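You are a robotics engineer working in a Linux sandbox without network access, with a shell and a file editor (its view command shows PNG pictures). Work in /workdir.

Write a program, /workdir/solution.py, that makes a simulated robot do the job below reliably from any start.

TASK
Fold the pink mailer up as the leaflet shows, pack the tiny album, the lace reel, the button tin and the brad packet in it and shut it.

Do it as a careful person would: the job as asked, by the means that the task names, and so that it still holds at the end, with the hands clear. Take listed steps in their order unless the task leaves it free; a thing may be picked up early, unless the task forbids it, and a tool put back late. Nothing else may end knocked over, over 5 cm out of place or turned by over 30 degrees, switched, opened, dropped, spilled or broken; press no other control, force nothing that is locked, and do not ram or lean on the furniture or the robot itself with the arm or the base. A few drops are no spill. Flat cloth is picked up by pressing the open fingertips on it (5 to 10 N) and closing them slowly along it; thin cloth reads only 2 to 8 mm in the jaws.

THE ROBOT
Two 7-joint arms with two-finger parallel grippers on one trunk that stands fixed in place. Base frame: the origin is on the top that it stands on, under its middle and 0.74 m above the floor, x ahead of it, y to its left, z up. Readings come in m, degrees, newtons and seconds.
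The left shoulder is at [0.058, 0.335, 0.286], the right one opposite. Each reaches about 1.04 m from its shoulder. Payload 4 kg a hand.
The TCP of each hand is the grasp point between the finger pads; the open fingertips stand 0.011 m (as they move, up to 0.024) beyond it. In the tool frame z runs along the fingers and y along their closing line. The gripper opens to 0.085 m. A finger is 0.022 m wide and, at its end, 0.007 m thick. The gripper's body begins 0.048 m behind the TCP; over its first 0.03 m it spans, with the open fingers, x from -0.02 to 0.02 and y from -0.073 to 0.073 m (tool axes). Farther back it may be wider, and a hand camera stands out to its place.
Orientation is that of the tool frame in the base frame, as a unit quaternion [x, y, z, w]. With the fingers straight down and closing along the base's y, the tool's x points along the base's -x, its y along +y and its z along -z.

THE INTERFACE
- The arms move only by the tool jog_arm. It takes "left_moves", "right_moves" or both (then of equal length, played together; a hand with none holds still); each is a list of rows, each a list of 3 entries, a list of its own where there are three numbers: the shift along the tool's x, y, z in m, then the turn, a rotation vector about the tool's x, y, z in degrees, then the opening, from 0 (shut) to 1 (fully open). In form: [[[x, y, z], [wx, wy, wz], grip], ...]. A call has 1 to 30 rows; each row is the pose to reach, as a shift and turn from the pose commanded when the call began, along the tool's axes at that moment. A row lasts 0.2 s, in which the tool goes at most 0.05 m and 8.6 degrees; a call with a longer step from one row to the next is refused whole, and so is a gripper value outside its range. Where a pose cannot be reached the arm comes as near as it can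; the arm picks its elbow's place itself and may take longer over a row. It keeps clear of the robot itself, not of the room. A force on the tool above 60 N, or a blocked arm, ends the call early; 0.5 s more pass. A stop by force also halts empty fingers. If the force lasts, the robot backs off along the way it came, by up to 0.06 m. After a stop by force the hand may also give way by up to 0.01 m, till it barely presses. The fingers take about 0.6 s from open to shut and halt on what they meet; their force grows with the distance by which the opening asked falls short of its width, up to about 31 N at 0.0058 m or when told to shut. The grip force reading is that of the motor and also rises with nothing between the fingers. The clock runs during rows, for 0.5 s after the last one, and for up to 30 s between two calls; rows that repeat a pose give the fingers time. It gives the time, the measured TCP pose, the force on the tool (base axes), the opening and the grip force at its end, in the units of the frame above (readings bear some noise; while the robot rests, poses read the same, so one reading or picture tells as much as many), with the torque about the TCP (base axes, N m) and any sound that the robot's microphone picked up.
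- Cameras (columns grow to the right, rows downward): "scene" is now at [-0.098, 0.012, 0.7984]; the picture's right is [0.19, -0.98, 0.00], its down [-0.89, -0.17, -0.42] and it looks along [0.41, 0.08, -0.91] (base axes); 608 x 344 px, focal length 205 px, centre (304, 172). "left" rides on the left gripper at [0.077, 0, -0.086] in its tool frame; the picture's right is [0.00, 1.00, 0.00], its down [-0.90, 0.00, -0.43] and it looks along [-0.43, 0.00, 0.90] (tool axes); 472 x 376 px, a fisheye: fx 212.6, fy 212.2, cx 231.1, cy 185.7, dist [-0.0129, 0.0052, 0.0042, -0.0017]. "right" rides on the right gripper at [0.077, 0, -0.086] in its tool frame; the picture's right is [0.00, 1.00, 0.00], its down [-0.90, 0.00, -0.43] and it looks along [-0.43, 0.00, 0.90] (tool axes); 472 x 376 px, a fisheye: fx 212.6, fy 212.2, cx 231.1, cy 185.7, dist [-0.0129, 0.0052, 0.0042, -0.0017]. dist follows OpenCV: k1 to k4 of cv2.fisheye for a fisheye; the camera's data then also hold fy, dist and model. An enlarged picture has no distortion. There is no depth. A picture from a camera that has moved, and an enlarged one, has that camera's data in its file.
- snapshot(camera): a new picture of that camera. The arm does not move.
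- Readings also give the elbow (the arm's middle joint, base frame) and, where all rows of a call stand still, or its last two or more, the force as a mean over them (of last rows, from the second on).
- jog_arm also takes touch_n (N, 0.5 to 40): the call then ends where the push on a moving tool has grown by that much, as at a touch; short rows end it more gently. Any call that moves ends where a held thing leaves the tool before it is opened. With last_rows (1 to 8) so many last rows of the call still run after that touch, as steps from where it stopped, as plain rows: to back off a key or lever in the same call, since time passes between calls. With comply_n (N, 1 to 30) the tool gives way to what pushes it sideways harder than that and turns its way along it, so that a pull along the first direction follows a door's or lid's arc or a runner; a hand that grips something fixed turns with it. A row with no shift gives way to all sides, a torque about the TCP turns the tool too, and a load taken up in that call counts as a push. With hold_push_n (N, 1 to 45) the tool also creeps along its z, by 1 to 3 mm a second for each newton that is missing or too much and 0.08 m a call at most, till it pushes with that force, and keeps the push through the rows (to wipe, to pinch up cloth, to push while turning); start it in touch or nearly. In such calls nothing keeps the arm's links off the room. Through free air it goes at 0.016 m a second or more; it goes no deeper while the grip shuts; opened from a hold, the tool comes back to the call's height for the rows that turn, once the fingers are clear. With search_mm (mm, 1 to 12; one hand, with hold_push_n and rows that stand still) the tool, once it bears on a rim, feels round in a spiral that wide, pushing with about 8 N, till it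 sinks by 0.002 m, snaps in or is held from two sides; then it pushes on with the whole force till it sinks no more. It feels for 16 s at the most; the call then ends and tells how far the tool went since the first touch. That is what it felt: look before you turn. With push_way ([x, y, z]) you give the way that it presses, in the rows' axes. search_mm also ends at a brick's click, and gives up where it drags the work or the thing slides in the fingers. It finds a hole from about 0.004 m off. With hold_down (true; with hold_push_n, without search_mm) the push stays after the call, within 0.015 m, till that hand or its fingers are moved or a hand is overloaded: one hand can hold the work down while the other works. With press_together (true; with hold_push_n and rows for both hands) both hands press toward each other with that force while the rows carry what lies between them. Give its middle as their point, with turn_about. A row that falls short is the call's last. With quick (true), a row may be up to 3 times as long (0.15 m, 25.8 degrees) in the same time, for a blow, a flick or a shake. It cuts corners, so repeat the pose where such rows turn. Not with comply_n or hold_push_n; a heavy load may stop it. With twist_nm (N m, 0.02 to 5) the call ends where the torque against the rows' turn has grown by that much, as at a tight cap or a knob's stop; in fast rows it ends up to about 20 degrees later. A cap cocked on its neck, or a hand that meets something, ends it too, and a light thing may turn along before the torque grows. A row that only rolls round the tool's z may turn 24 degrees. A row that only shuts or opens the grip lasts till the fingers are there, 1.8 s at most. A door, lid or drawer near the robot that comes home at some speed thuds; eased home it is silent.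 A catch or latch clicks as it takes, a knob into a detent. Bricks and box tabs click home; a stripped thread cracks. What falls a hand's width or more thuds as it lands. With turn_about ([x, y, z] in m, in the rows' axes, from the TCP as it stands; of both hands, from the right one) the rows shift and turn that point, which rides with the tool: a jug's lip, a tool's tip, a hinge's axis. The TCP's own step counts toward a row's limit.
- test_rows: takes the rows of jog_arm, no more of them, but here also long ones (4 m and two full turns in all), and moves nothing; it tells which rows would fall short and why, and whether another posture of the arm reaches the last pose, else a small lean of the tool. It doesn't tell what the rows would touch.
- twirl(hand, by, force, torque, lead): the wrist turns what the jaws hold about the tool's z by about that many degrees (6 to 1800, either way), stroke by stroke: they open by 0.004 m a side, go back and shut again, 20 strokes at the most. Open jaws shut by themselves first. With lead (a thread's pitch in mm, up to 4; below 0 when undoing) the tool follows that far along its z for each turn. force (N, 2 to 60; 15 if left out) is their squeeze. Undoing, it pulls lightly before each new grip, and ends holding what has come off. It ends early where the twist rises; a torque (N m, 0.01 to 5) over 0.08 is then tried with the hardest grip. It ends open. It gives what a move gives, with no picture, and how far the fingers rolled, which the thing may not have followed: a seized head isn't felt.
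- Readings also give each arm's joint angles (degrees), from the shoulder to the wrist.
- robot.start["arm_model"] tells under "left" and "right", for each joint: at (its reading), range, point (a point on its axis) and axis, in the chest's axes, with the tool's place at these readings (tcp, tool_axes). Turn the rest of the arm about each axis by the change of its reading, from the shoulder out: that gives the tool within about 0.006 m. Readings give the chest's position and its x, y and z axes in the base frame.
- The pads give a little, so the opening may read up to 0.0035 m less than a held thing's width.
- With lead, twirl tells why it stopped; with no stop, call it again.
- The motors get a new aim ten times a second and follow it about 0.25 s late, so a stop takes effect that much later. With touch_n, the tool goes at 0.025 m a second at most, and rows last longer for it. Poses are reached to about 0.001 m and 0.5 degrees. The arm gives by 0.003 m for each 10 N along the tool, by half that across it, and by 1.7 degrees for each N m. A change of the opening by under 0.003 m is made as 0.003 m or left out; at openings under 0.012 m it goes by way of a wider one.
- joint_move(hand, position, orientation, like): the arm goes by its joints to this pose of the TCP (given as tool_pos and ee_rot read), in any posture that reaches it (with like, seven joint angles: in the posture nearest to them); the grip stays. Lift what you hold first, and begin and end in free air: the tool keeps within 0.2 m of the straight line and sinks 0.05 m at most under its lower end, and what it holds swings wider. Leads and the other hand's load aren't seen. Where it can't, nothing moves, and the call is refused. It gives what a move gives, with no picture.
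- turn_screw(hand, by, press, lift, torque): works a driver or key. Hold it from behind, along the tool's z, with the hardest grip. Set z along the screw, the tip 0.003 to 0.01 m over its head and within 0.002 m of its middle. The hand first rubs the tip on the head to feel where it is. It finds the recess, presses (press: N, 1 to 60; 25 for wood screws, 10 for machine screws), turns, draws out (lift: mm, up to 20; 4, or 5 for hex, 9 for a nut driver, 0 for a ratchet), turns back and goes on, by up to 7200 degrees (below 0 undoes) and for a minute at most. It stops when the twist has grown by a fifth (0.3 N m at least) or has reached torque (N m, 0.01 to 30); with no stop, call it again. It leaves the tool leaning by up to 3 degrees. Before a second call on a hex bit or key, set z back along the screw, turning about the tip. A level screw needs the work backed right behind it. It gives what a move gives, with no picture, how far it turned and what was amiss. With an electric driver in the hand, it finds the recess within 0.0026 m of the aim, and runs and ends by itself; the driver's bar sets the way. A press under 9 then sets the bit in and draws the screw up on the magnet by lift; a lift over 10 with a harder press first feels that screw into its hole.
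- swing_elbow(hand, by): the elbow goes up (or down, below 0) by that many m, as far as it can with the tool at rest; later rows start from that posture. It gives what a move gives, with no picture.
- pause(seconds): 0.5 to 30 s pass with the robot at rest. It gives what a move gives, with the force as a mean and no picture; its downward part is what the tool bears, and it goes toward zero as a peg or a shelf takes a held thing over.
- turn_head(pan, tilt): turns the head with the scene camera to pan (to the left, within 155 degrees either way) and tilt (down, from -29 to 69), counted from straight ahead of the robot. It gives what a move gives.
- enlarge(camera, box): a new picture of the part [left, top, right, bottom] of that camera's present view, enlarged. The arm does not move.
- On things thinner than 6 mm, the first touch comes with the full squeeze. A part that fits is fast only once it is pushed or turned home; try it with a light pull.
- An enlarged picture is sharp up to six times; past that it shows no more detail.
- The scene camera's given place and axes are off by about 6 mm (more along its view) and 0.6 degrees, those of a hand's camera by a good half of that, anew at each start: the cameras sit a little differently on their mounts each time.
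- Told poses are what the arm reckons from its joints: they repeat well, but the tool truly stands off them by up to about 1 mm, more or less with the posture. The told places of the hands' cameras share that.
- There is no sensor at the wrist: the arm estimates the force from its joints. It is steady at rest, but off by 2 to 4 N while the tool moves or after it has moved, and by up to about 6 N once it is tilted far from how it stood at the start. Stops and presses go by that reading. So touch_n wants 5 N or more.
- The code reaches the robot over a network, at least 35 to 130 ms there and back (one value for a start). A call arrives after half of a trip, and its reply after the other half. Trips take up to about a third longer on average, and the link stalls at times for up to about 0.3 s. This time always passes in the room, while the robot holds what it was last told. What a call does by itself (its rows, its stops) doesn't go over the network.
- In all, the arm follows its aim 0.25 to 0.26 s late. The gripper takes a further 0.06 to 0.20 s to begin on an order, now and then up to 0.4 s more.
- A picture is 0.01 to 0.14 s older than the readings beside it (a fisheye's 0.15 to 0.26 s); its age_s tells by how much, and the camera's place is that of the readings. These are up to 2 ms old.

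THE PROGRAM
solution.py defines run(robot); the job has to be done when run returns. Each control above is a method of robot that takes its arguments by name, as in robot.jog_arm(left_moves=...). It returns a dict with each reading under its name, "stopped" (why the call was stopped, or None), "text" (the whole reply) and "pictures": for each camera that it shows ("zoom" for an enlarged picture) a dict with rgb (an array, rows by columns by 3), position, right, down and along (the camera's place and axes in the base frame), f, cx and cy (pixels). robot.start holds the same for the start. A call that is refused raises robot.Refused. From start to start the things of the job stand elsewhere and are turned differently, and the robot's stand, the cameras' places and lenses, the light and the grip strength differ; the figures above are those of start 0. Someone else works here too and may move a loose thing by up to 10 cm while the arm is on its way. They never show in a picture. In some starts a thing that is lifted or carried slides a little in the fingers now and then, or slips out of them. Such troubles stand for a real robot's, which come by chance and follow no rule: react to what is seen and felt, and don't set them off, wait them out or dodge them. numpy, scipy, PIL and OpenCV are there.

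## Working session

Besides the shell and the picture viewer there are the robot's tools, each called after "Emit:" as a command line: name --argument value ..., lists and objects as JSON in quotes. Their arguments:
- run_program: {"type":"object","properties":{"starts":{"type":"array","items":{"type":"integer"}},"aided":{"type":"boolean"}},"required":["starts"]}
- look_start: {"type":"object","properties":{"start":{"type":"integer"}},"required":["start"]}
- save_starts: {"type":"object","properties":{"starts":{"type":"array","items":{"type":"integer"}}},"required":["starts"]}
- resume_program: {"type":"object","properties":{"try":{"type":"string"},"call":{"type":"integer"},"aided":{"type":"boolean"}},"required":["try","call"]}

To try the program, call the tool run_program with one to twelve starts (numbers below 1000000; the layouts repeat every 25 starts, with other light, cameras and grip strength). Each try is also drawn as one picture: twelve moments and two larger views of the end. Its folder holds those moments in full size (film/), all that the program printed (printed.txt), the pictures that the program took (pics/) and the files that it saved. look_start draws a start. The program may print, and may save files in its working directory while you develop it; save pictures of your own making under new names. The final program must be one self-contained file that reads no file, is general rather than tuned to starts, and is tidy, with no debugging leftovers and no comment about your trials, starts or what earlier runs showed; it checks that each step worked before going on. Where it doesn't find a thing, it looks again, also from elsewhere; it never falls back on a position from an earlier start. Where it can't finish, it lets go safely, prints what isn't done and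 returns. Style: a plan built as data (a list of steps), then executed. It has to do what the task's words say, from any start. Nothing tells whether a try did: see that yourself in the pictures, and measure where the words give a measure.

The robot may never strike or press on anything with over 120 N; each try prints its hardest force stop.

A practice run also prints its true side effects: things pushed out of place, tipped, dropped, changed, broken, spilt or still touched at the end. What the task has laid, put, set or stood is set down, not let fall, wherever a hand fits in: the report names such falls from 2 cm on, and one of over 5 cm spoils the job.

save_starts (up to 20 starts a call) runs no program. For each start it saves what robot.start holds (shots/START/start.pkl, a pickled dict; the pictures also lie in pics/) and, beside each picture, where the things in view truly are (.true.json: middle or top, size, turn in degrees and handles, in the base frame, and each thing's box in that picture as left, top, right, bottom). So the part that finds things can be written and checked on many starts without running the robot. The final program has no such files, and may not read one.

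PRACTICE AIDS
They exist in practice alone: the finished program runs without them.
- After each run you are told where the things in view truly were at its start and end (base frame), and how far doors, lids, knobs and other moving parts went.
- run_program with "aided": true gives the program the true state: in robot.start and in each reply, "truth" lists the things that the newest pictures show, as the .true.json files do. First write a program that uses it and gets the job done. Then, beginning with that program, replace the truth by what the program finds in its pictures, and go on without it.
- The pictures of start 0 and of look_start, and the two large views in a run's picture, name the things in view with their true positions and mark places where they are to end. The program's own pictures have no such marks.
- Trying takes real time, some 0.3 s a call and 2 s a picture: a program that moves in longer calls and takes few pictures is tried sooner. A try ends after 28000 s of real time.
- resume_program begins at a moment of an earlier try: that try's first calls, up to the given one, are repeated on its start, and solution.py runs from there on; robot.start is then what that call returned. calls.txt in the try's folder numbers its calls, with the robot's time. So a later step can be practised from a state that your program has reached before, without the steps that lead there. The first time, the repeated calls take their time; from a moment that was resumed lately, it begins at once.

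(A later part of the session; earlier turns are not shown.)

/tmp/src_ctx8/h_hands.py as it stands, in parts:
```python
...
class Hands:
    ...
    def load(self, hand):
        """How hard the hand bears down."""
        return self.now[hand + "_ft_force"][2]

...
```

```bash
cd /workdir && cat src/g_planner.py src/c_mailer.py; ls runs | tail -12; ls runs/088_start104 runs/088_start104/pics
```

```text
# ---------------------------------------------------------------- where to do each step

DRAG_COST = 1.0
PINCHES = [(hand, s, lean) for hand in HANDS for s in SIDES for lean in (0, 22, -22)]


def arms_at(hand, places, poses):
    """rough_arm for poses of the mailer's frame, at each of its places."""
    tcp, fingers = np.array([p.p for p in poses]), np.array([p.R[:, 2] for p in poses])
    return rough_arm(hand, carry(places, tcp), carry(places * UP, fingers))


def key_poses(poses, count=7):
    """A few poses whose wrists lie as far apart as can be."""
    wrists, keys = np.array([p.p - p.R[:, 2] * HAND for p in poses]), [0]
    while len(keys) < min(count, len(poses)):
        keys.append(norm(wrists[:, None] - wrists[keys]).min(1).argmax())
    return [poses[i] for i in keys]


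def holder_rooms(places, way, hand):
    """A quick estimate, for each place and holder, of the room that the other arm has."""
    balls = arms_at(hand, places, key_poses(way.poses))[1]
    room, other = arms_at(OTHER[hand], places, way.holders)
    return np.minimum(room, norm(balls.reshape(len(places), 1, 4 * balls.shape[1], 1, 3) - other[:, :, None]).min((-1, -2)) - 96)


def penalty(room):
    return np.where(room < 0, np.inf, np.clip(1 - room / 40, 0, 1) ** 2)


@dataclass
class Choice:
    """A way to do a step, with the hand and postures in which it was rehearsed."""
    room: float
    place: np.ndarray
    way: Way
    hand: str
    joints: np.ndarray
    holder: Pose = None
    holder_joints: np.ndarray = None


class Planner:
    """Finds places on the table at which the arms can do the steps, and ways to drag the mailer there."""

    def __init__(self, table, eye):
        self.table, self.eye = table, eye
        steps = grid(span(70, 430, 20), span(-600, 600, 20), np.arange(0, 360, 10))
        places = table.out * (table.offset - steps[..., :1]) + np.cross(UP, table.out) * steps[..., 1:2]
        places[..., 2] = wrap(heading(table.out) - 90 + steps[..., 2])
        usable = (places[..., 0] > 100) & (norm(places[..., :2]) < 720)
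        index = np.where(usable, np.cumsum(usable).reshape(usable.shape) - 1, -1)
        pairs = [(index[:-1], index[1:]), (index[:, :-1], index[:, 1:]), (index, np.roll(index, 1, 2))]
        links = np.concatenate([np.c_[a.ravel(), b.ravel()] for a, b in pairs])
        self.places, self.links = places[usable], links[(links >= 0).all(1)]

    @staticmethod
    def distance(a, b):
        return norm(np.concatenate([(a - b)[..., :2], 3 * wrap(a - b)[..., 2:]], -1))

    def nearest(self, place):
        return self.distance(self.places, place).argmin()

    def lying_room(self, places, angles):
        """How far the mailer is from other things, from the robot and from tipping over the edge."""
        points = outline_cloud(angles)
        room = np.minimum(self.table.room(carry(places, points[points[:, 2] < 40])).min(-1),
                          self.table.inside(carry(places, cloud(angles).mean(0))))
        raised = points[points[:, 2] > 12][::3]
        for post in [0 * X, *SHOULDER.values()] if len(raised) else []:
            room = np.minimum(room, norm(carry(places, raised)[..., :2] - post[:2]).min(-1) - 55)
        return room

    def way_room(self, places, way, hand):
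        """A quick estimate of the room that the arms have for a way, at each place."""
        room = np.full(len(places), 60.0)
        if way.on_table:
            room[self.table.inside(carry(places, flat_points(way.on_table))).min(-1) < 4] = -99
        if way.off_table:
            room[self.table.inside(carry(places, flat_points(way.off_table))).max(-1) > -4] = -99
        low = np.concatenate([p.p + HAND_BALLS[:, :3] @ p.R.T for p in way.poses + way.holders])
        low = low[low[:, 2] - np.resize(HAND_BALLS[:, 3], len(low)) < 28]
        live = np.flatnonzero(room > 0)
        if len(low):
            low = low[np.unique(np.round(low[:, :2] / 30), axis=0, return_index=True)[1]]
            room[live] = np.minimum(room[live], 2 * (self.table.room(carry(places[live], low)).min(-1) - 12))
            live = np.flatnonzero(room > 0)
        room[live] = np.minimum(room[live], arms_at(hand, places[live], key_poses(way.poses))[0].min(-1))
        if way.holders:
            live = live[room[live] > -10]
            room[live] = np.minimum(room[live], holder_rooms(places[live], way, hand).max(-1))
        return room

    def step_cost(self, places, options, angles):
        """What it costs to do a step at each place, given its options (way, hand)."""
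        cost = penalty(2 * (self.lying_room(places, angles) - 4))
        live = np.flatnonzero(np.isfinite(cost))
        cost[live] += penalty(np.max([self.way_room(places[live], *option) for option in options], 0))
        askew = 1 - cos(places[:, 2] + 90 - heading(places - self.eye))
        return cost + 0.1 * askew + 3 * np.maximum(askew - 0.6, 0)

    def look_ahead(self, plan, options):
        """For each step and place: the cost of doing it there and all the rest, and of the rest alone."""
        angles, costs = dict(FLAT), []
        for step in plan:
            costs.append(self.step_cost(self.places, options(step, angles), angles) if angles["front wall"] > 80 else 0)
            angles.update(step.leaves)
        table, rest = {}, np.zeros(len(self.places))
        for step, cost in zip(plan[::-1], costs[::-1]):
            table[step.name] = (cost + rest, rest)
            rest = np.minimum(cost + rest, DRAG_COST + np.min(cost + rest))
        return table

    def rehearse(self, place, way, hand, holders, before=(), beside=None):
        """Runs a stroke on the arm model from many postures, beside each pose of the other hand, and keeps the roomiest."""
        poses = list(before) + [pose.at(place) for pose in way.poses]
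        starts = postures_for(hand, poses[0])
        rows = rows_through(poses[0], poses)
        track = follow(hand, starts, rows)
        strayed = norm(chain(hand, track)[0][:, :, 7] - np.array([row.p for row in rows])).max(1) > 3
        track = track[:, np.unique(np.linspace(0, len(rows) - 1, 24).astype(int))]
        balls = arm_balls(hand, track)
        room = np.minimum(np.where(strayed, -99, self_room(hand, track).min(1)), (self.table.clearance(balls[:, :, -8:]) - 70).min((1, 2)))
        unease = posture_unease(track).mean(1)
        best = None
        for pose in holders or [None]:
            other = OTHER[hand]
            postures = (PARKED[other] if beside is None else beside)[None] if pose is None else postures_for(other, pose.at(place))
            apart = gaps(balls[:, None], ARM_RADII, arm_balls(other, postures)[None, :, None], ARM_RADII).min(-1)
            rooms = np.minimum(np.minimum(room[:, None], apart), self_room(other, postures))
            score = np.minimum(rooms, 45) - unease[:, None] - posture_unease(postures)
            i, j = np.unravel_index(score.argmax(), score.shape)
            if best is None or rooms[i, j] > best.room + 10 and best.room < 30:
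                best = Choice(rooms[i, j], place, way, hand, starts[i], pose, postures[j])
        return best

    def choose(self, place, options, holding=None):
        """The best of the options (way, hand) at this place; keeping the hold (hand, pose) that is on counts for one."""
        def held(way, hand):
            return [pose for pose in way.holders if holding and holding[0] != hand and pose is holding[1]]

        rooms = [self.way_room(place[None], *option)[0] for option in options]
        order = sorted(range(len(options)), key=lambda i: -rooms[i] - 30 * bool(held(*options[i])))
        best = None
        for way, hand in (options[i] for i in order[:6] if rooms[i] > -40):
            ranks = np.argsort(-np.minimum(holder_rooms(place[None], way, hand)[0], 60), kind="stable") if way.holders else []
            choice = self.rehearse(place, way, hand, held(way, hand) + [way.holders[i] for i in ranks[:4]])
            if best is None or choice.room > best.room + 5:
                best = choice
            if best.room > 20:
                break
        return best if best and best.room > 0 else None

    def pinch_room(self, places, pinch):
        hand, s, lean = pinch
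        pose = pinch_front_wall(s, lean, 0)
        room, balls = arms_at(hand, places, [pose, pose.shifted(UP * 80)])
        twist = wrap(places[:, 2] + heading(s * X) - heading(balls[:, 0, 1] - SHOULDER[hand]))
        return np.minimum(room.min(-1), 3 * (158 - abs(twist)))

    def route(self, place, angles, goal_cost, accept):
        """The first leg (pinch, places) of the cheapest way to drag the mailer to a place that `accept` agrees to."""
        def toll(places):
            return 1 + (np.maximum(28 - self.lying_room(places, angles), 0) / 5) ** 2

        n, (a, b), here = len(self.places), self.links.T, self.nearest(place)
        tolls = toll(self.places)
        edges = []
        for layer, pinch in enumerate(PINCHES, 1):
            room = self.pinch_room(self.places, pinch)
            room[here] = min(self.pinch_room(place[None], pinch)[0], room[here] + 20)
            price = tolls + 4 * penalty(room) + (pinch[2] != 0) / 4
            cost = self.distance(self.places[a], self.places[b]) * (price[a] + price[b]) / 3000
            ok, stops = np.isfinite(cost), np.flatnonzero((room > 0) & ((tolls < 8) | (np.arange(n) == here)))
            edges += [np.c_[a[ok] + layer * n, b[ok] + layer * n, cost[ok]],
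                      np.c_[stops, stops + layer * n, DRAG_COST / 2 + penalty(room[stops]) / 4]]
        edges = np.concatenate(edges)
        graph = sparse.csr_matrix((edges[:, 2], edges[:, :2].T.astype(int)), shape=(n * (len(PINCHES) + 1),) * 2)
        spent, came_from = dijkstra(graph, directed=False, indices=here, return_predecessors=True)
        total = spent[:n] + goal_cost
        for _ in range(12):
            goal = total.argmin()
            if np.isinf(total[goal]):
                break
            if accept(self.places[goal]):
                nodes = [goal]
                while nodes[0] != here:
                    nodes.insert(0, came_from[nodes[0]])
                if len(nodes) == 1:
                    return max(PINCHES, key=lambda pinch: self.pinch_room(place[None], pinch)[0]), [place, self.places[goal]]
                leg = list(itertools.takewhile(lambda node: node >= n, nodes[1:]))
                pinch = PINCHES[leg[0] // n - 1]
                return pinch, self.straighten([place] + [self.places[node % n] for node in leg[len(leg) > 1:]],
                                              lambda places: toll(places) + 4 * penalty(self.pinch_room(places, pinch)))
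            total[self.distance(self.places, self.places[goal]) < 35] = np.inf
        return None

    def between(self, a, b, step):
        return a + np.r_[(b - a)[:2], wrap(b - a)[2]] * span(0, 1, step / max(self.distance(a, b), step))[:, None]

    def straighten(self, path, price):
        def cost(a, b):
            return self.distance(a, b) * price(self.between(a, b, 8)).mean()

        spent = np.r_[0, np.cumsum([min(cost(a, b), 1e5) for a, b in zip(path, path[1:])])]
        kept = [0]
        while kept[-1] < len(path) - 1:
            i = kept[-1]
            kept.append(next(j for j in range(len(path) - 1, i, -1) if j == i + 1 or cost(path[i], path[j]) <= spent[j] - spent[i]))
        return [path[i] for i in kept]


# ---------------------------------------------------------------- the mailer

CARD = 3.0


def both_halves(half):
    return half + [(-x, y) for x, y in half[::-1]]


def make_panels():
    """For each panel: the panel it hangs on, a point of its crease, the way it lies from there, and its flat outline."""
    panels = {
        "floor": (None, (0, 0), Y, both_halves([(108.4, -66.5), (108.4, 66.5)])),
        "front wall": ("floor", (0, -66.5), -Y,
                       both_halves([(106.5, -66.5), (106.5, -131.5), (11, -131.5), (8, -124), (1, -121)])),
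        "back wall": ("floor", (0, 66.5), Y, both_halves([(106.5, 66.5), (106.5, 131.5)])),
        "lid": ("back wall", (0, 131.5), Y, both_halves([(98.5, 131.5), (98.5, 262)])),
        "tuck": ("lid", (0, 261.2), Y, both_halves([(93, 261.2), (93, 300), (90, 311), (82, 318.5), (71, 321.5)])),
    }
    ear = [(105, 69.5), (165, 69.5), (168.3, 73), (168.3, 113.5), (144, 127), (105, 130)]
    wing = [(97, 134), (107, 136), (117, 140.5), (129, 151), (141, 166.5), (153.7, 189.5), (153.7, 236), (97, 256.5)]
    for s, side in SIDES.items():
        for name, parent, crease, outline in (
                ("front ear", "front wall", 105, [(x, -y) for x, y in ear]),
                ("back ear", "back wall", 105, ear),
                ("outer wall", "floor", 108.4, [(108.4, -68), (173.2, -68), (173.2, 68), (108.4, 68)]),
                ("wall top", side + " outer wall", 173.2, [(173.2, -64), (180, -64), (180, 64), (173.2, 64)]),
                ("inner wall", side + " wall top", 180, [(180, -64), (244.5, -61), (244.5, 61), (180, 64)]),
                ("wing", "lid", 97, wing)):
            panels[f"{side} {name}"] = (parent, (s * crease, 0), s * X, [(s * x, y) for x, y in outline])
    return panels


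def rim_of(outline, step=7.0):
    """Points along an outline, counter-clockwise, with their outward directions; corners have none."""
    corners = flat_points(outline)
    if np.cross(corners, np.roll(corners, -1, 0))[:, 2].sum() < 0:
        corners = corners[::-1]
    points, outward = [], []
    for a, b in zip(corners, np.roll(corners, -1, 0)):
        for t in span(0, 1, step / norm(b - a))[:-1]:
            points.append(a + (b - a) * t)
            outward.append(np.cross(unit(b - a), UP) * (t > 0))
    return np.array(points), np.array(outward)


def face_of(outline, step=18.0):
    """Points spread over the inside of an outline."""
    outline = np.float32(outline)
    points = plane(*(span(a + 3, b - 3, step) for a, b in zip(outline.min(0), outline.max(0)))).reshape(-1, 3)
    return points[[cv2.pointPolygonTest(outline, (x, y), True) > 2 for x, y, _ in points]]


PANELS = make_panels()
RIMS = {name: rim_of(panel[3]) for name, panel in PANELS.items()}
FACES = {name: face_of(panel[3]) for name, panel in PANELS.items()}
HINGES = np.array([np.cross(panel[2], UP) for panel in PANELS.values()])
FLAT = dict.fromkeys(PANELS, 0.0)


def swing_range(name):
    """The angles at which a panel can be met."""
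    return {"ear": (-72, 124), "wing": (-28, 124), "tuck": (-8, 120), "lid": (-16, 92)}.get(name.split()[-1], (-2, 114))


def folded(angles):
    """The turns and the shifts, one for each panel, that bring its flat points to their place in the mailer's frame."""
    folds = Rotation.from_rotvec(HINGES * np.radians([angles[name] for name in PANELS])[:, None]).as_matrix()
    frames = {None: (np.eye(3), UP * CARD / 2)}
    for fold, (name, (parent, crease, _, _)) in zip(folds, PANELS.items()):
        (R, t), crease = frames[parent], vec(*crease, 0)
        frames[name] = (R @ fold, t + R @ (crease - fold @ crease))
    return tuple(np.array([frames[name][k] for name in PANELS]) for k in (0, 1))


def cloud(angles, names=PANELS):
    """Points all over the named panels, in the mailer's frame."""
    return np.concatenate([FACES[name] @ R.T + t for R, t, name in zip(*folded(angles), PANELS) if name in names])


def outline_cloud(angles):
    return np.concatenate([RIMS[name][0][::4] @ R.T + t for R, t, name in zip(*folded(angles), PANELS)])


082_start21
083_start21
084_start21
085_start21
086_start21
087_start21
088_start100
088_start104
088_start107
088_start111
088_start113
088_start121
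runs/088_start104:
calls.txt
film
film.png
log.pkl
pics
printed.txt
solution.py

runs/088_start104/pics:
000_left.json
000_left.png
000_right.json
000_right.png
000_scene.json
000_scene.png
005_scene.json
005_scene.png
008_zoom.json
008_zoom.png
009_left.json
009_left.png
011_zoom.json
011_zoom.png
012_left.json
012_left.png
015_zoom.json
015_zoom.png
016_left.json
016_left.png
020_zoom.json
020_zoom.png
021_right.json
021_right.png
024_zoom.json
024_zoom.png
025_right.json
025_right.png
028_zoom.json
028_zoom.png
029_right.json
029_right.png
031_zoom.json
031_zoom.png
032_scene.json
032_scene.png
```

View /workdir/runs/088_start104/pics/005_scene.png

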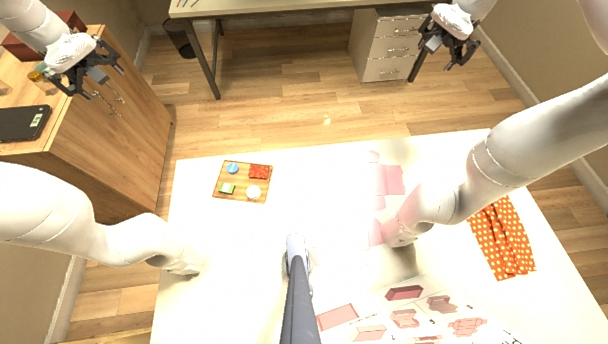

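```bash
cd /workdir && cat runs/088_start104/printed.txt | head -20; cat src/a_basics.py src/b_arm.py
```

```text
calibrated: error [  55.9 -774.1 -143.3] mount [ 3.1 -5.2  2.4  0.8  0.2 -0. ]
Stopped: the table's edge was not found.
Not done: hook the front wall up; fold the front wall; lift the back wall; fold the back wall; fold the left back ear in; fold the left front ear in; fold the right back ear in; fold the right front ear in; hook the left inner wall up; roll the left side in; hook the right inner wall up; roll the right side in; pack the tiny album; pack the lace reel; pack the button tin; pack the brad packet; bend the tuck; fold the left wing in; fold the right wing in; shut the lid
"""Folds the pink mailer, packs the four goods into it and shuts it.

Lengths are in mm and angles in degrees, except at the robot's interface. The mailer's own frame has its
origin under the middle of its floor, x along the front wall, y toward the lid and z up.
"""
import contextlib
import functools
import itertools
from dataclasses import dataclass, field

import cv2
import numpy as np
from scipy import ndimage, sparse
from scipy.sparse.csgraph import dijkstra
from scipy.spatial import cKDTree
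from scipy.spatial.transform import Rotation

X, Y, UP = np.eye(3)
SIDES = {-1: "left", 1: "right"}


class GiveUp(Exception):
    """The job cannot be finished; the text says why."""


# ---------------------------------------------------------------- geometry

def vec(*parts):
    return np.array(parts, float)


def norm(v):
    return np.sqrt(np.einsum("...i,...i", v, v))


def unit(v):
    return v / np.maximum(norm(v), 1e-9)[..., None]


def sin(a):
    return np.sin(np.radians(a))


def cos(a):
    return np.cos(np.radians(a))


def heading(v):
    return np.degrees(np.arctan2(v[..., 1], v[..., 0]))


def toward(a):
    return np.stack([cos(a), sin(a), 0 * np.asarray(a)], -1)


def wrap(a):
    return (a + 180) % 360 - 180


def turn(axis, angle):
    return Rotation.from_rotvec(unit(axis) * np.radians(angle)).as_matrix()


def span(a, b, step):
    """Values from a to b, both included, at most one step apart."""
    return np.linspace(a, b, int(np.ceil(abs(b - a) / step)) + 1)


def grid(*axes):
    return np.stack(np.meshgrid(*axes, indexing="ij"), -1)


def plane(xs, ys, z=0.0):
    return grid(xs, ys, [z])[:, :, 0]


def flat_points(points):
    return np.c_[points, np.zeros(len(points))]


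def arc(hinge, out, angle, radius):
    """A point of a flap that lay along `out` and has risen by this angle."""
    return hinge + radius * (out * cos(angle) + UP * sin(angle))


def carry(place, points):
    """Points of a thing in the base frame; its place is (x, y, yaw), or an array of such."""
    place, points = np.asarray(place, float), np.asarray(points, float)
    x, y, yaw = (place[..., i].reshape(place.shape[:-1] + (1,) * (points.ndim - 1)) for i in range(3))
    c, s = cos(yaw), sin(yaw)
    u, v = points[..., 0], points[..., 1]
    return np.stack([x + c * u - s * v, y + s * u + c * v, points[..., 2] + 0 * x], -1)


def uncarry(place, points):
    return (points - place * vec(1, 1, 0)) @ turn(UP, place[2])


def finger_reach(gap):
    """How far the fingertips stand beyond the TCP."""
    return 24.0 - 0.935 * (56.9 - np.sqrt(57.1 ** 2 - (gap / 2 - 4.9) ** 2))


@dataclass
class Pose:
    """A hand's TCP, its axes and the gap between its fingers."""
    p: np.ndarray
    R: np.ndarray
    gap: float

    def shifted(self, d):
        return Pose(self.p + d, self.R, self.gap)

    def opened(self, gap):
        return Pose(self.p, self.R, gap)

    def at(self, place):
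        return Pose(carry(place, self.p), turn(UP, place[2]) @ self.R, self.gap)

    @property
    def tip(self):
        return self.p + self.R[:, 2] * finger_reach(self.gap)


def aimed(tip, fingers, camera, gap=0.0):
    """The pose with the fingertips' middle at tip, the fingers along one way and the camera toward another."""
    z = unit(fingers)
    x = unit(camera - z * (camera @ z))
    return Pose(tip - z * finger_reach(gap), np.column_stack([x, np.cross(z, x), z]), gap)


def tool(tip, camera, gap=0.0, lean=0 * X, pad=None, back=0.0):
    """A hand that points down, with its body leaning toward `lean` by the angle that is its length.

    With `pad`, the point given is not the middle but on the finger that lies that way: on its pad, or `back` behind it.
    """
    tilt = turn(np.cross(UP, lean), norm(lean))
    pose = aimed(np.asarray(tip, float), tilt @ -UP, tilt @ camera, gap)
    if pad is None:
        return pose
    return pose.shifted(-pose.R[:, 1] * np.sign(pose.R[:, 1] @ pad) * (gap / 2 + back))


def touching(pose, normal):
    """Draws shut fingers back from a surface through their tips' middle, till they just touch it."""
    return pose.shifted(normal * (abs(normal @ pose.R[:, :2]) @ (11, 8)))


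def rows_through(start, path, step=48.0):
    """Poses along a path that are near enough to each other for one row each."""
    rows = []
    for a, b in zip([start] + path, path):
        swing = Rotation.from_matrix(a.R.T @ b.R).as_rotvec()
        n = max(1, int(np.ceil(max(norm(b.p - a.p) / step, np.degrees(norm(swing)) / 8.0) - 1e-6)))
        rows += [Pose(a.p + (b.p - a.p) * t, a.R @ Rotation.from_rotvec(swing * t).as_matrix(), b.gap)
                 for t in np.arange(1, n + 1) / n]
    return rows


# ---------------------------------------------------------------- the arms

HANDS = ("left", "right")
OTHER = {"left": "right", "right": "left"}
SHOULDER = {"left": vec(60, 330, 286), "right": vec(60, -330, 286)}
MIRROR = {"left": vec(-1, 1, 1, 1, 1, 1, 1), "right": vec(1, 1, -1, 1, -1, 1, -1)}
JOINT_LIMIT = vec(175, 126, 175, 145, 175, 117, 175)
UPPER_ARM, FOREARM, HAND = 421.0, 314.0, 309.5
FULL_GAP = 85.0
PARKED = {"left": vec(-15, 0, 0, 95, 0, 70, 0), "right": vec(-15, 0, 0, 95, 0, 70, 0)}

# Balls (x, y, z, radius) that fill a hand, in its tool frame, and the robot's fixed parts, in the base frame.
HAND_BALLS = np.array([(0, 0, 8, 14), (0, 0, -20, 24), (0, 46, -52, 22), (0, -46, -52, 22), (0, 0, -70, 30),
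                       (-38, 0, -98, 24), (79, 0, -98, 24), (52, 24, -152, 26), (52, -24, -152, 26),
                       (0, 0, -120, 40), (0, 0, -180, 44), (0, 0, -245, 46), (0, 0, -HAND, 54)], float)
ARM_RADII = np.r_[HAND_BALLS[:, 3], 46, 44, 46, 58, 52, 50, 50]
TRUNK_BALLS = np.array([(10 - z / 4, 0, z, 48 - z / 25) for z in range(40, 760, 60)] + [(-120, 0, 820, 90)], float)
BASE_BALLS = {hand: np.array([(60, SHOULDER[hand][1], z, 55) for z in (40, 100, 160, 220, 286)], float) for hand in HANDS}


def elbow_for(hand, wrist, swivel=0.0):
    """The elbow's place, swung this far from the top about the line from shoulder to wrist."""
    line = wrist - SHOULDER[hand]
    reach, way = norm(line)[..., None], unit(line)
    along = np.clip((UPPER_ARM ** 2 - FOREARM ** 2 + reach ** 2) / (2 * reach), 1 - UPPER_ARM, UPPER_ARM - 1)
    top = unit(UP - way * way[..., 2:])
    side = top * cos(swivel) + np.cross(way, top) * sin(swivel)
    return SHOULDER[hand] + way * along + side * np.sqrt(UPPER_ARM ** 2 - along ** 2)


def euler_zyz(R, flip):
    a, b, c = np.degrees([np.arctan2(R[1, 2], R[0, 2]), np.arccos(np.clip(R[2, 2], -1, 1)), np.arctan2(R[2, 1], -R[2, 0])])
    return wrap(vec(a + 180, -b, c + 180) if flip else vec(a, b, c))


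def joints_for(hand, pose, swivel=0.0, flip=False):
    wrist = pose.p - pose.R[:, 2] * HAND
    elbow = elbow_for(hand, wrist, swivel)
    upper, fore = unit(elbow - SHOULDER[hand]), unit(wrist - elbow)
    hinge = unit(np.cross(upper, fore))
    shoulder, forearm = (np.column_stack([np.cross(hinge, link), hinge, link]) for link in (upper, fore))
    first = min(euler_zyz(shoulder, False), euler_zyz(shoulder, True), key=lambda a: abs(a[2]))
    last = euler_zyz(forearm.T @ pose.R * [-1, -1, 1], flip)
    return np.r_[first, np.degrees(np.arccos(upper @ fore)), last] * MIRROR[hand]


def postures_for(hand, pose):
    return np.array([joints_for(hand, pose, swivel, flip) for flip in (False, True) for swivel in range(-60, 61, 15)])


def chain(hand, joints):
    """The places of the joints and the TCP, the joints' axes and the tool's axes, for arrays of joint angles."""
    c, s = (f(joints * MIRROR[hand])[..., None] for f in (cos, sin))
    x, y, z, p = (np.broadcast_to(v, joints.shape[:-1] + (3,)) for v in (X, Y, UP, SHOULDER[hand]))
    places, axes = [p], []
    for i, link in enumerate((0, 0, UPPER_ARM, 0, FOREARM, 0, HAND)):
        ci, si = c[..., i, :], s[..., i, :]
        axes.append((y if i % 2 else z) * MIRROR[hand][i])
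        if i % 2:
            z, x = ci * z + si * x, ci * x - si * z
        else:
            x, y = ci * x + si * y, ci * y - si * x
        places.append(places[-1] + z * link)
    return np.stack(places, -2), np.stack(axes, -2), np.stack([-x, -y, z], -1)


def follow(hand, joints, rows):
    """The joint angles (posture, row, joint) as the robot jogs through rows with the least joint motion."""
    track = []
    for pose in rows:
        for share in (0.5, 1, 1):
            places, axes, R = chain(hand, joints)
            miss = np.c_[(pose.p - places[:, 7]) / 1000, Rotation.from_matrix(pose.R @ R.transpose(0, 2, 1)).as_rotvec()]
            Jt = np.concatenate([np.cross(axes, places[:, 7:] - places[:, :7]) / 1000, axes], -1)
            push = np.linalg.solve(Jt.transpose(0, 2, 1) @ Jt + 1e-4 * np.eye(6), miss[..., None] * share)
            joints = joints + np.degrees(Jt @ push)[..., 0]
        track.append(joints)
    return np.stack(track, 1)


def arm_balls(hand, joints):
    """The middles of the balls, of sizes ARM_RADII, that fill an arm."""
    places, _, R = chain(hand, joints)
    elbow, wrist, tcp = (places[..., i, None, :] for i in (3, 5, 7))
    return np.concatenate([tcp + np.einsum("...ij,nj->...ni", R, HAND_BALLS[:, :3]),
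                           wrist + (elbow - wrist) * vec(0.25, 0.5, 0.75, 1)[:, None],
                           elbow + (SHOULDER[hand] - elbow) * vec(0.2, 0.45, 0.7)[:, None]], -2)


def gaps(middles, radii, others, other_radii):
    """The least gap between two sets of balls; leading axes broadcast."""
    return (norm(middles[..., :, None, :] - others[..., None, :, :]) - radii[:, None] - other_radii).min((-1, -2))


def self_room(hand, joints):
    """How far an arm is from its joints' stops (3 mm a degree) and from the robot's fixed parts."""
    balls = arm_balls(hand, joints)
    fixed, own = np.r_[TRUNK_BALLS, BASE_BALLS[OTHER[hand]]], BASE_BALLS[hand]
    return np.min([3 * (JOINT_LIMIT - abs(joints)).min(-1), 3 * (abs(joints[..., 3]) - 20),
                   gaps(balls, ARM_RADII, fixed[:, :3], fixed[:, 3]),
                   gaps(balls[..., :-5, :], ARM_RADII[:-5], own[:, :3], own[:, 3])], 0)


def posture_unease(joints):
    """A small cost for a swung elbow and a turned-over wrist, which make the ways there long."""
    return abs(joints[..., 2]) / 10 + np.maximum(abs(joints[..., 4]) - 80, 0) / 6


def rough_arm(hand, tcp, fingers):
    """For arrays of TCPs and finger directions: a quick self_room with the elbow on top, and balls of 48 mm along the arm."""
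    wrist = tcp - fingers * HAND
    elbow = elbow_for(hand, wrist)
    reach = norm(wrist - SHOULDER[hand])
    bend = np.degrees(np.arccos(np.clip((unit(wrist - elbow) * fingers).sum(-1), -1, 1)))
    balls = np.stack([tcp - fingers * 170, wrist, (wrist + elbow) / 2, elbow], -2)
    posts = [norm(balls[..., :3, :2]).min(-1) - 98] + [norm(balls[..., :2, :2] - s[:2]).min(-1) - 110 for s in SHOULDER.values()]
    return np.min([reach - 250, 2 * (718 - reach), 3 * (116 - bend)] + posts, 0), balls
```

```bash
cd /workdir && cat sheet.py | head -30; python3 - <<'E'
from PIL import Image
import numpy as np
d='runs/088_start104/pics/'
names=['000_scene','000_left','000_right','008_zoom','021_right','025_right']
W=Image.new('RGB',(3*608,2*400))
for i,n in enumerate(names):
    im=Image.open(d+n+'.png').convert('RGB'); print(n,im.size)
    im.thumbnail((608,400)); W.paste(im,(608*(i%3),400*(i//3)))
W.save('pics/s.png')
a=np.array(Image.open(d+'005_scene.png').convert('RGB'))
for p in [(390,180),(350,190),(340,230),(330,180),(360,220),(290,180),(250,260),(380,230)]:
    print(p,a[p[1]-2:p[1]+3,p[0]-2:p[0]+3].reshape(-1,3).mean(0))
E
cat runs/088_start104/pics/005_scene.json
```

```text
import sys,glob,cv2,numpy as np,os
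run=sorted(glob.glob('runs/*'))[-1] if sys.argv[1]=='-' else glob.glob('runs/'+sys.argv[1]+'*')[0]
pat=sys.argv[2] if len(sys.argv)>2 else '*'
fs=[f for p in pat.split(',') for f in glob.glob(f'{run}/pics/{p}.png') if not os.path.basename(f).startswith('000')]
fs=sorted(set(fs))
if len(sys.argv)>3: fs=eval('fs['+sys.argv[3]+']')
cols=int(sys.argv[4]) if len(sys.argv)>4 else 3
sc=float(sys.argv[5]) if len(sys.argv)>5 else 1
ims=[(255*(cv2.imread(f)/255.)**float(os.environ.get("G",1))).astype("u1") for f in fs]
H=max(i.shape[0] for i in ims);W=max(i.shape[1] for i in ims)
o=np.zeros((H*((len(ims)+cols-1)//cols),W*min(cols,len(ims)),3),'u1')
for k,(i,f) in enumerate(zip(ims,fs)):
    cv2.putText(i,os.path.basename(f)[:-4],(3,15),0,.5,(0,255,255),1)
    o[k//cols*H:k//cols*H+i.shape[0],k%cols*W:k%cols*W+i.shape[1]]=i
cv2.imwrite('pics/s.png',cv2.resize(o,None,fx=sc,fy=sc,interpolation=cv2.INTER_AREA));print(run,len(fs))
000_scene (608, 344)
000_left (472, 376)
000_right (472, 376)
008_zoom (608, 344)
021_right (472, 376)
025_right (472, 376)
(390, 180) [254.8  206.4  200.12]
(350, 190) [254.68 254.6  254.76]
(340, 230) [254.72 254.6  254.76]
(330, 180) [254.6  254.76 254.6 ]
(360, 220) [254.24 254.4  254.32]
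(290, 180) [254.48 254.56 254.68]
(250, 260) [254.68 254.76 254.76]
(380, 230) [250.88 199.36 189.8 ]
{"position": [-0.0936, -0.0092, 0.8018], "right": [-0.1366, -0.9906, 0.0], "down": [-0.875, 0.1207, -0.4688], "along": [0.4644, -0.0641, -0.8833], "f": 236.4, "cx": 304.0, "cy": 172.0, "age_s": 0.124}
```

View /workdir/pics/s.png

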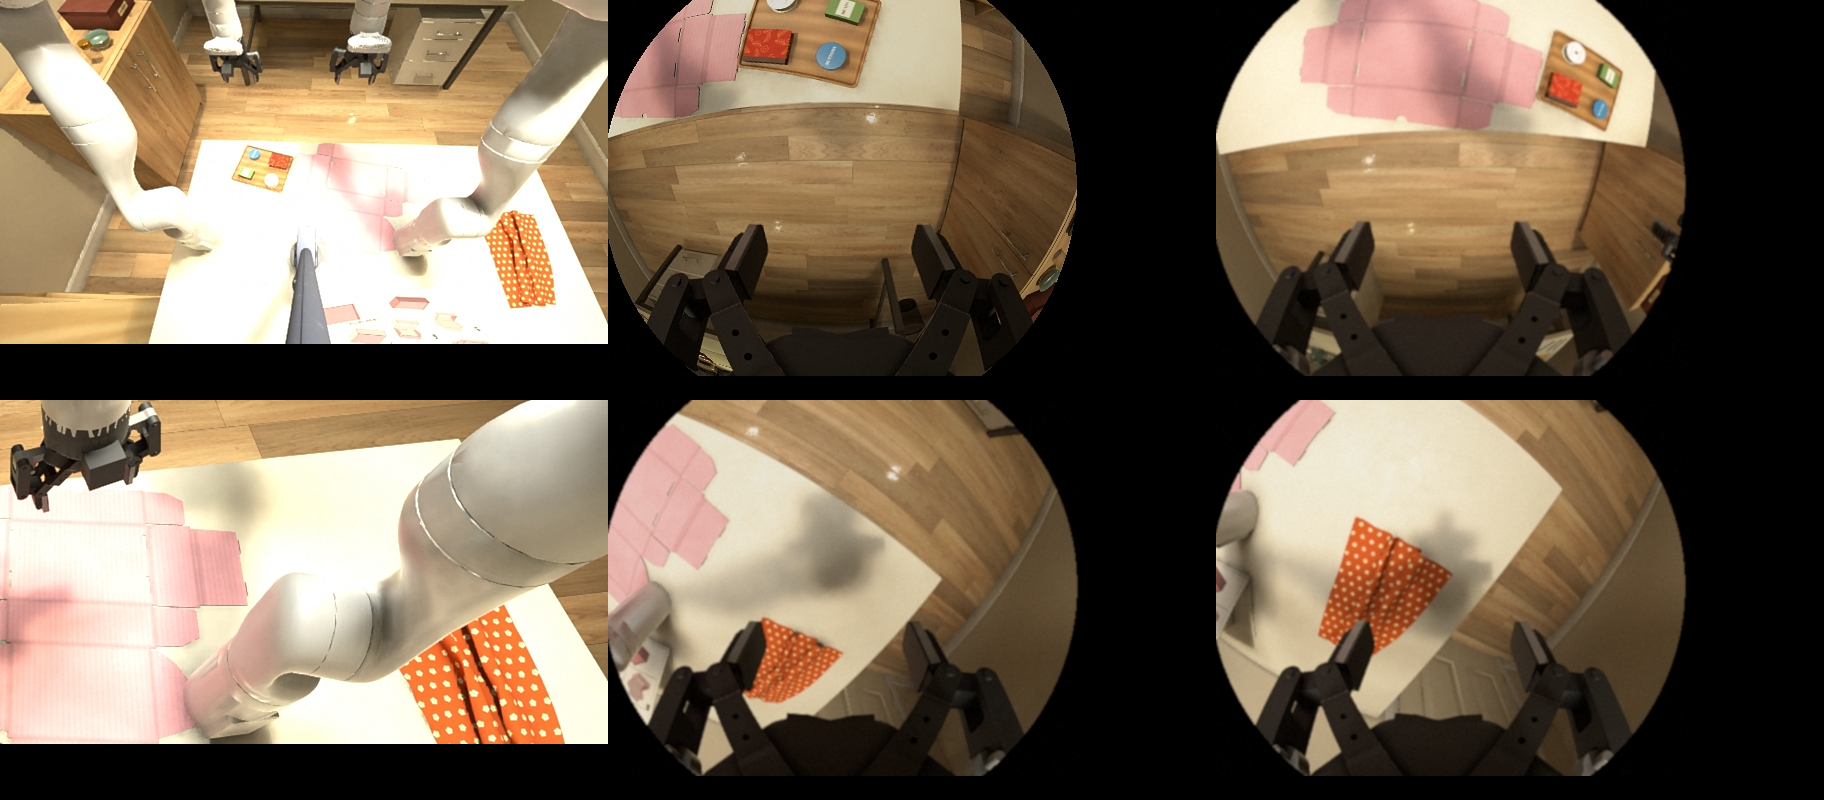

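Emit:
save_starts --starts '[200,201,202,203,204,205,206,207,208,209,210,211,212,213,214,215,216,217,218,219]'

```text
shots/200: start.pkl, pics/000_scene.true.json, pics/000_right.true.json, pics/000_left.true.json
shots/201: start.pkl, pics/000_scene.true.json, pics/000_right.true.json, pics/000_left.true.json
shots/202: start.pkl, pics/000_scene.true.json, pics/000_right.true.json, pics/000_left.true.json
shots/203: start.pkl, pics/000_scene.true.json, pics/000_right.true.json, pics/000_left.true.json
shots/204: start.pkl, pics/000_scene.true.json, pics/000_right.true.json, pics/000_left.true.json
shots/205: start.pkl, pics/000_scene.true.json, pics/000_right.true.json, pics/000_left.true.json
shots/206: start.pkl, pics/000_scene.true.json, pics/000_right.true.json, pics/000_left.true.json
shots/207: start.pkl, pics/000_scene.true.json, pics/000_right.true.json, pics/000_left.true.json
shots/208: start.pkl, pics/000_scene.true.json, pics/000_right.true.json, pics/000_left.true.json
shots/209: start.pkl, pics/000_scene.true.json, pics/000_right.true.json, pics/000_left.true.json
shots/210: start.pkl, pics/000_scene.true.json, pics/000_right.true.json, pics/000_left.true.json
shots/211: start.pkl, pics/000_scene.true.json, pics/000_right.true.json, pics/000_left.true.json
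shots/212: start.pkl, pics/000_scene.true.json, pics/000_right.true.json, pics/000_left.true.json
shots/213: start.pkl, pics/000_scene.true.json, pics/000_right.true.json, pics/000_left.true.json
shots/214: start.pkl, pics/000_scene.true.json, pics/000_right.true.json, pics/000_left.true.json
shots/215: start.pkl, pics/000_scene.true.json, pics/000_right.true.json, pics/000_left.true.json
shots/216: start.pkl, pics/000_scene.true.json, pics/000_right.true.json, pics/000_left.true.json
shots/217: start.pkl, pics/000_scene.true.json, pics/000_right.true.json, pics/000_left.true.json
shots/218: start.pkl, pics/000_scene.true.json, pics/000_right.true.json, pics/000_left.true.json
shots/219: start.pkl, pics/000_scene.true.json, pics/000_right.true.json, pics/000_left.true.json
```

Emit:
save_starts --starts '[220,221,222,223,224,225,226,227,228,229,230,231,232,233,234,235,236,237,238,239]'

```text
shots/220: start.pkl, pics/000_scene.true.json, pics/000_right.true.json, pics/000_left.true.json
shots/221: start.pkl, pics/000_scene.true.json, pics/000_right.true.json, pics/000_left.true.json
shots/222: start.pkl, pics/000_scene.true.json, pics/000_right.true.json, pics/000_left.true.json
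shots/223: start.pkl, pics/000_scene.true.json, pics/000_right.true.json, pics/000_left.true.json
shots/224: start.pkl, pics/000_scene.true.json, pics/000_right.true.json, pics/000_left.true.json
shots/225: start.pkl, pics/000_scene.true.json, pics/000_right.true.json, pics/000_left.true.json
shots/226: start.pkl, pics/000_scene.true.json, pics/000_right.true.json, pics/000_left.true.json
shots/227: start.pkl, pics/000_scene.true.json, pics/000_right.true.json, pics/000_left.true.json
shots/228: start.pkl, pics/000_scene.true.json, pics/000_right.true.json, pics/000_left.true.json
shots/229: start.pkl, pics/000_scene.true.json, pics/000_right.true.json, pics/000_left.true.json
shots/230: start.pkl, pics/000_scene.true.json, pics/000_right.true.json, pics/000_left.true.json
shots/231: start.pkl, pics/000_scene.true.json, pics/000_right.true.json, pics/000_left.true.json
shots/232: start.pkl, pics/000_scene.true.json, pics/000_right.true.json, pics/000_left.true.json
shots/233: start.pkl, pics/000_scene.true.json, pics/000_right.true.json, pics/000_left.true.json
shots/234: start.pkl, pics/000_scene.true.json, pics/000_right.true.json, pics/000_left.true.json
shots/235: start.pkl, pics/000_scene.true.json, pics/000_right.true.json, pics/000_left.true.json
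shots/236: start.pkl, pics/000_scene.true.json, pics/000_right.true.json, pics/000_left.true.json
shots/237: start.pkl, pics/000_scene.true.json, pics/000_right.true.json, pics/000_left.true.json
shots/238: start.pkl, pics/000_scene.true.json, pics/000_right.true.json, pics/000_left.true.json
shots/239: start.pkl, pics/000_scene.true.json, pics/000_right.true.json, pics/000_left.true.json
```

Emit:
save_starts --starts '[240,241,242,243,244,245,246,247,248,249,250,251,252,253,254,255,256,257,258,259]'

```text
shots/240: start.pkl, pics/000_scene.true.json, pics/000_right.true.json, pics/000_left.true.json
shots/241: start.pkl, pics/000_scene.true.json, pics/000_right.true.json, pics/000_left.true.json
shots/242: start.pkl, pics/000_scene.true.json, pics/000_right.true.json, pics/000_left.true.json
shots/243: start.pkl, pics/000_scene.true.json, pics/000_right.true.json, pics/000_left.true.json
shots/244: start.pkl, pics/000_scene.true.json, pics/000_right.true.json, pics/000_left.true.json
shots/245: start.pkl, pics/000_scene.true.json, pics/000_right.true.json, pics/000_left.true.json
shots/246: start.pkl, pics/000_scene.true.json, pics/000_right.true.json, pics/000_left.true.json
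shots/247: start.pkl, pics/000_scene.true.json, pics/000_right.true.json, pics/000_left.true.json
shots/248: start.pkl, pics/000_scene.true.json, pics/000_right.true.json, pics/000_left.true.json
shots/249: start.pkl, pics/000_scene.true.json, pics/000_right.true.json, pics/000_left.true.json
shots/250: start.pkl, pics/000_scene.true.json, pics/000_right.true.json, pics/000_left.true.json
shots/251: start.pkl, pics/000_scene.true.json, pics/000_right.true.json, pics/000_left.true.json
shots/252: start.pkl, pics/000_scene.true.json, pics/000_right.true.json, pics/000_left.true.json
shots/253: start.pkl, pics/000_scene.true.json, pics/000_right.true.json, pics/000_left.true.json
shots/254: start.pkl, pics/000_scene.true.json, pics/000_right.true.json, pics/000_left.true.json
shots/255: start.pkl, pics/000_scene.true.json, pics/000_right.true.json, pics/000_left.true.json
shots/256: start.pkl, pics/000_scene.true.json, pics/000_right.true.json, pics/000_left.true.json
shots/257: start.pkl, pics/000_scene.true.json, pics/000_right.true.json, pics/000_left.true.json
shots/258: start.pkl, pics/000_scene.true.json, pics/000_right.true.json, pics/000_left.true.json
shots/259: start.pkl, pics/000_scene.true.json, pics/000_right.true.json, pics/000_left.true.json
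```

```bash
cd /workdir && cat dev/load.py dev/logs.py; cat dev/tgoods.py | head -40; python3 -c "
import json;print(json.dumps(json.load(open('shots/200/pics/000_scene.true.json')))[:1500])"
```

```text
import pickle,json,glob,sys,time
import numpy as np
def source(parts=None):
    fs=sorted(glob.glob('/workdir/src/[a-z]_*.py'))
    return ''.join(open(f).read() for f in fs if parts is None or f.split('/')[-1][0] in parts)
exec(open('/workdir/dev/load.py').read()); exec(source())
def read(run):
    f=open(f'/workdir/runs/{run}/log.pkl','rb'); L=[]
    while True:
        try: L.append(pickle.load(f))
        except EOFError: return L
def balls_of(joints):
    return np.concatenate([np.c_[arm_balls(h,joints[h]),ARM_RADII] for h in HANDS]+[TRUNK_BALLS[:7],*BASE_BALLS.values()])
def short(n): return ''.join(w[0] for w in n.split() if w != 'the')
import sys,time,pickle,glob,json
exec(open('/workdir/dev/logs.py').read())
# coarse search on the 25 start pictures
for st in range(25):
    S=pickle.load(open(f'/workdir/shots/{st}/start.pkl','rb')); d=S['pictures']['scene']
    p=Picture(d,np.zeros(6),balls_of({h:np.array(S[h+'_joint angles']) for h in HANDS}))
    T=json.load(open(glob.glob(f'/workdir/shots/{st}/**/*scene.true.json',recursive=True)[0])); T={t['name']:t for t in (T if isinstance(T,list) else T['things'])}
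    try: table=Table(p,search_mailer(p,FLAT))
    except GiveUp as g: print(st,g); continue
    taken=[]; out=[]
    for k,g in ((k,GOODS[k]) for k in PLAINEST_FIRST):
        c=spot_good(p,g,table,taken)
        if k not in T: out.append('?'); continue
        e=[norm(x[:2]-1000*np.array(T[k]['centre'][:2])) for x in c]; i=int(np.argmin(e)); taken.append(c[i])
        out.append(f'{short(k)} #{i} {e[i]:.0f}')
    print(st,out)
{"time_s": 0.0, "things": [{"name": "pink mailer", "centre": [0.312, -0.195, 0.002], "size": [0.216, 0.133, 0.003], "yaw": 128.0, "tilt": 0, "foot_top_z": [0.0, 0.003], "box": [315, 144, 387, 209]}, {"name": "tiny album", "centre": [0.343, 0.294, 0.014], "size": [0.054, 0.07, 0.02], "yaw": -107.0, "tilt": 0, "foot_top_z": [0.004, 0.024], "box": [192, 165, 217, 188]}, {"name": "pink mailer inside", "top": [0.309, -0.198, 0.003], "size": [0.172, 0.106], "yaw": 128.0}, {"name": "lace reel", "centre": [0.314, 0.213, 0.014], "size": [0.046, 0.046, 0.019], "yaw": -110.0, "tilt": 0, "foot_top_z": [0.004, 0.023], "box": [221, 175, 236, 190]}, {"name": "button tin", "centre": [0.249, 0.327, 0.014], "size": [0.044, 0.044, 0.019], "yaw": -118.0, "tilt": 0, "foot_top_z": [0.004, 0.023], "box": [183, 196, 199, 211]}, {"name": "brad packet", "centre": [0.221, 0.25, 0.013], "size": [0.036, 0.052, 0.018], "yaw": -114.0, "tilt": 0, "foot_top_z": [0.004, 0.022], "box": [206, 200, 225, 220]}, {"name": "pink mailer right front ear", "centre": [0.307, -0.029, 0.002], "handles": [[0.289, -0.012, 0.002]], "moves": "turns", "axis": [0.79, 0.61, 0.0], "pivot": [0.327, -0.051, 0.002], "now": -0.0, "shut_open": [90.0, 0.0], "box": [292, 169, 314, 191]}, {"name": "pink mailer front wall", "centre": [0.39, -0.135, 0.002], "moves": "turns", "axis": [0.61, -0.79, 0.0], "pivot":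 [0.365, -0.155, 0.002], "now": 0.0, "shut_open": [90.0, 0.0], "box": [302, 134, 357, 180]}, {"name": "pink mailer right outer wall
```

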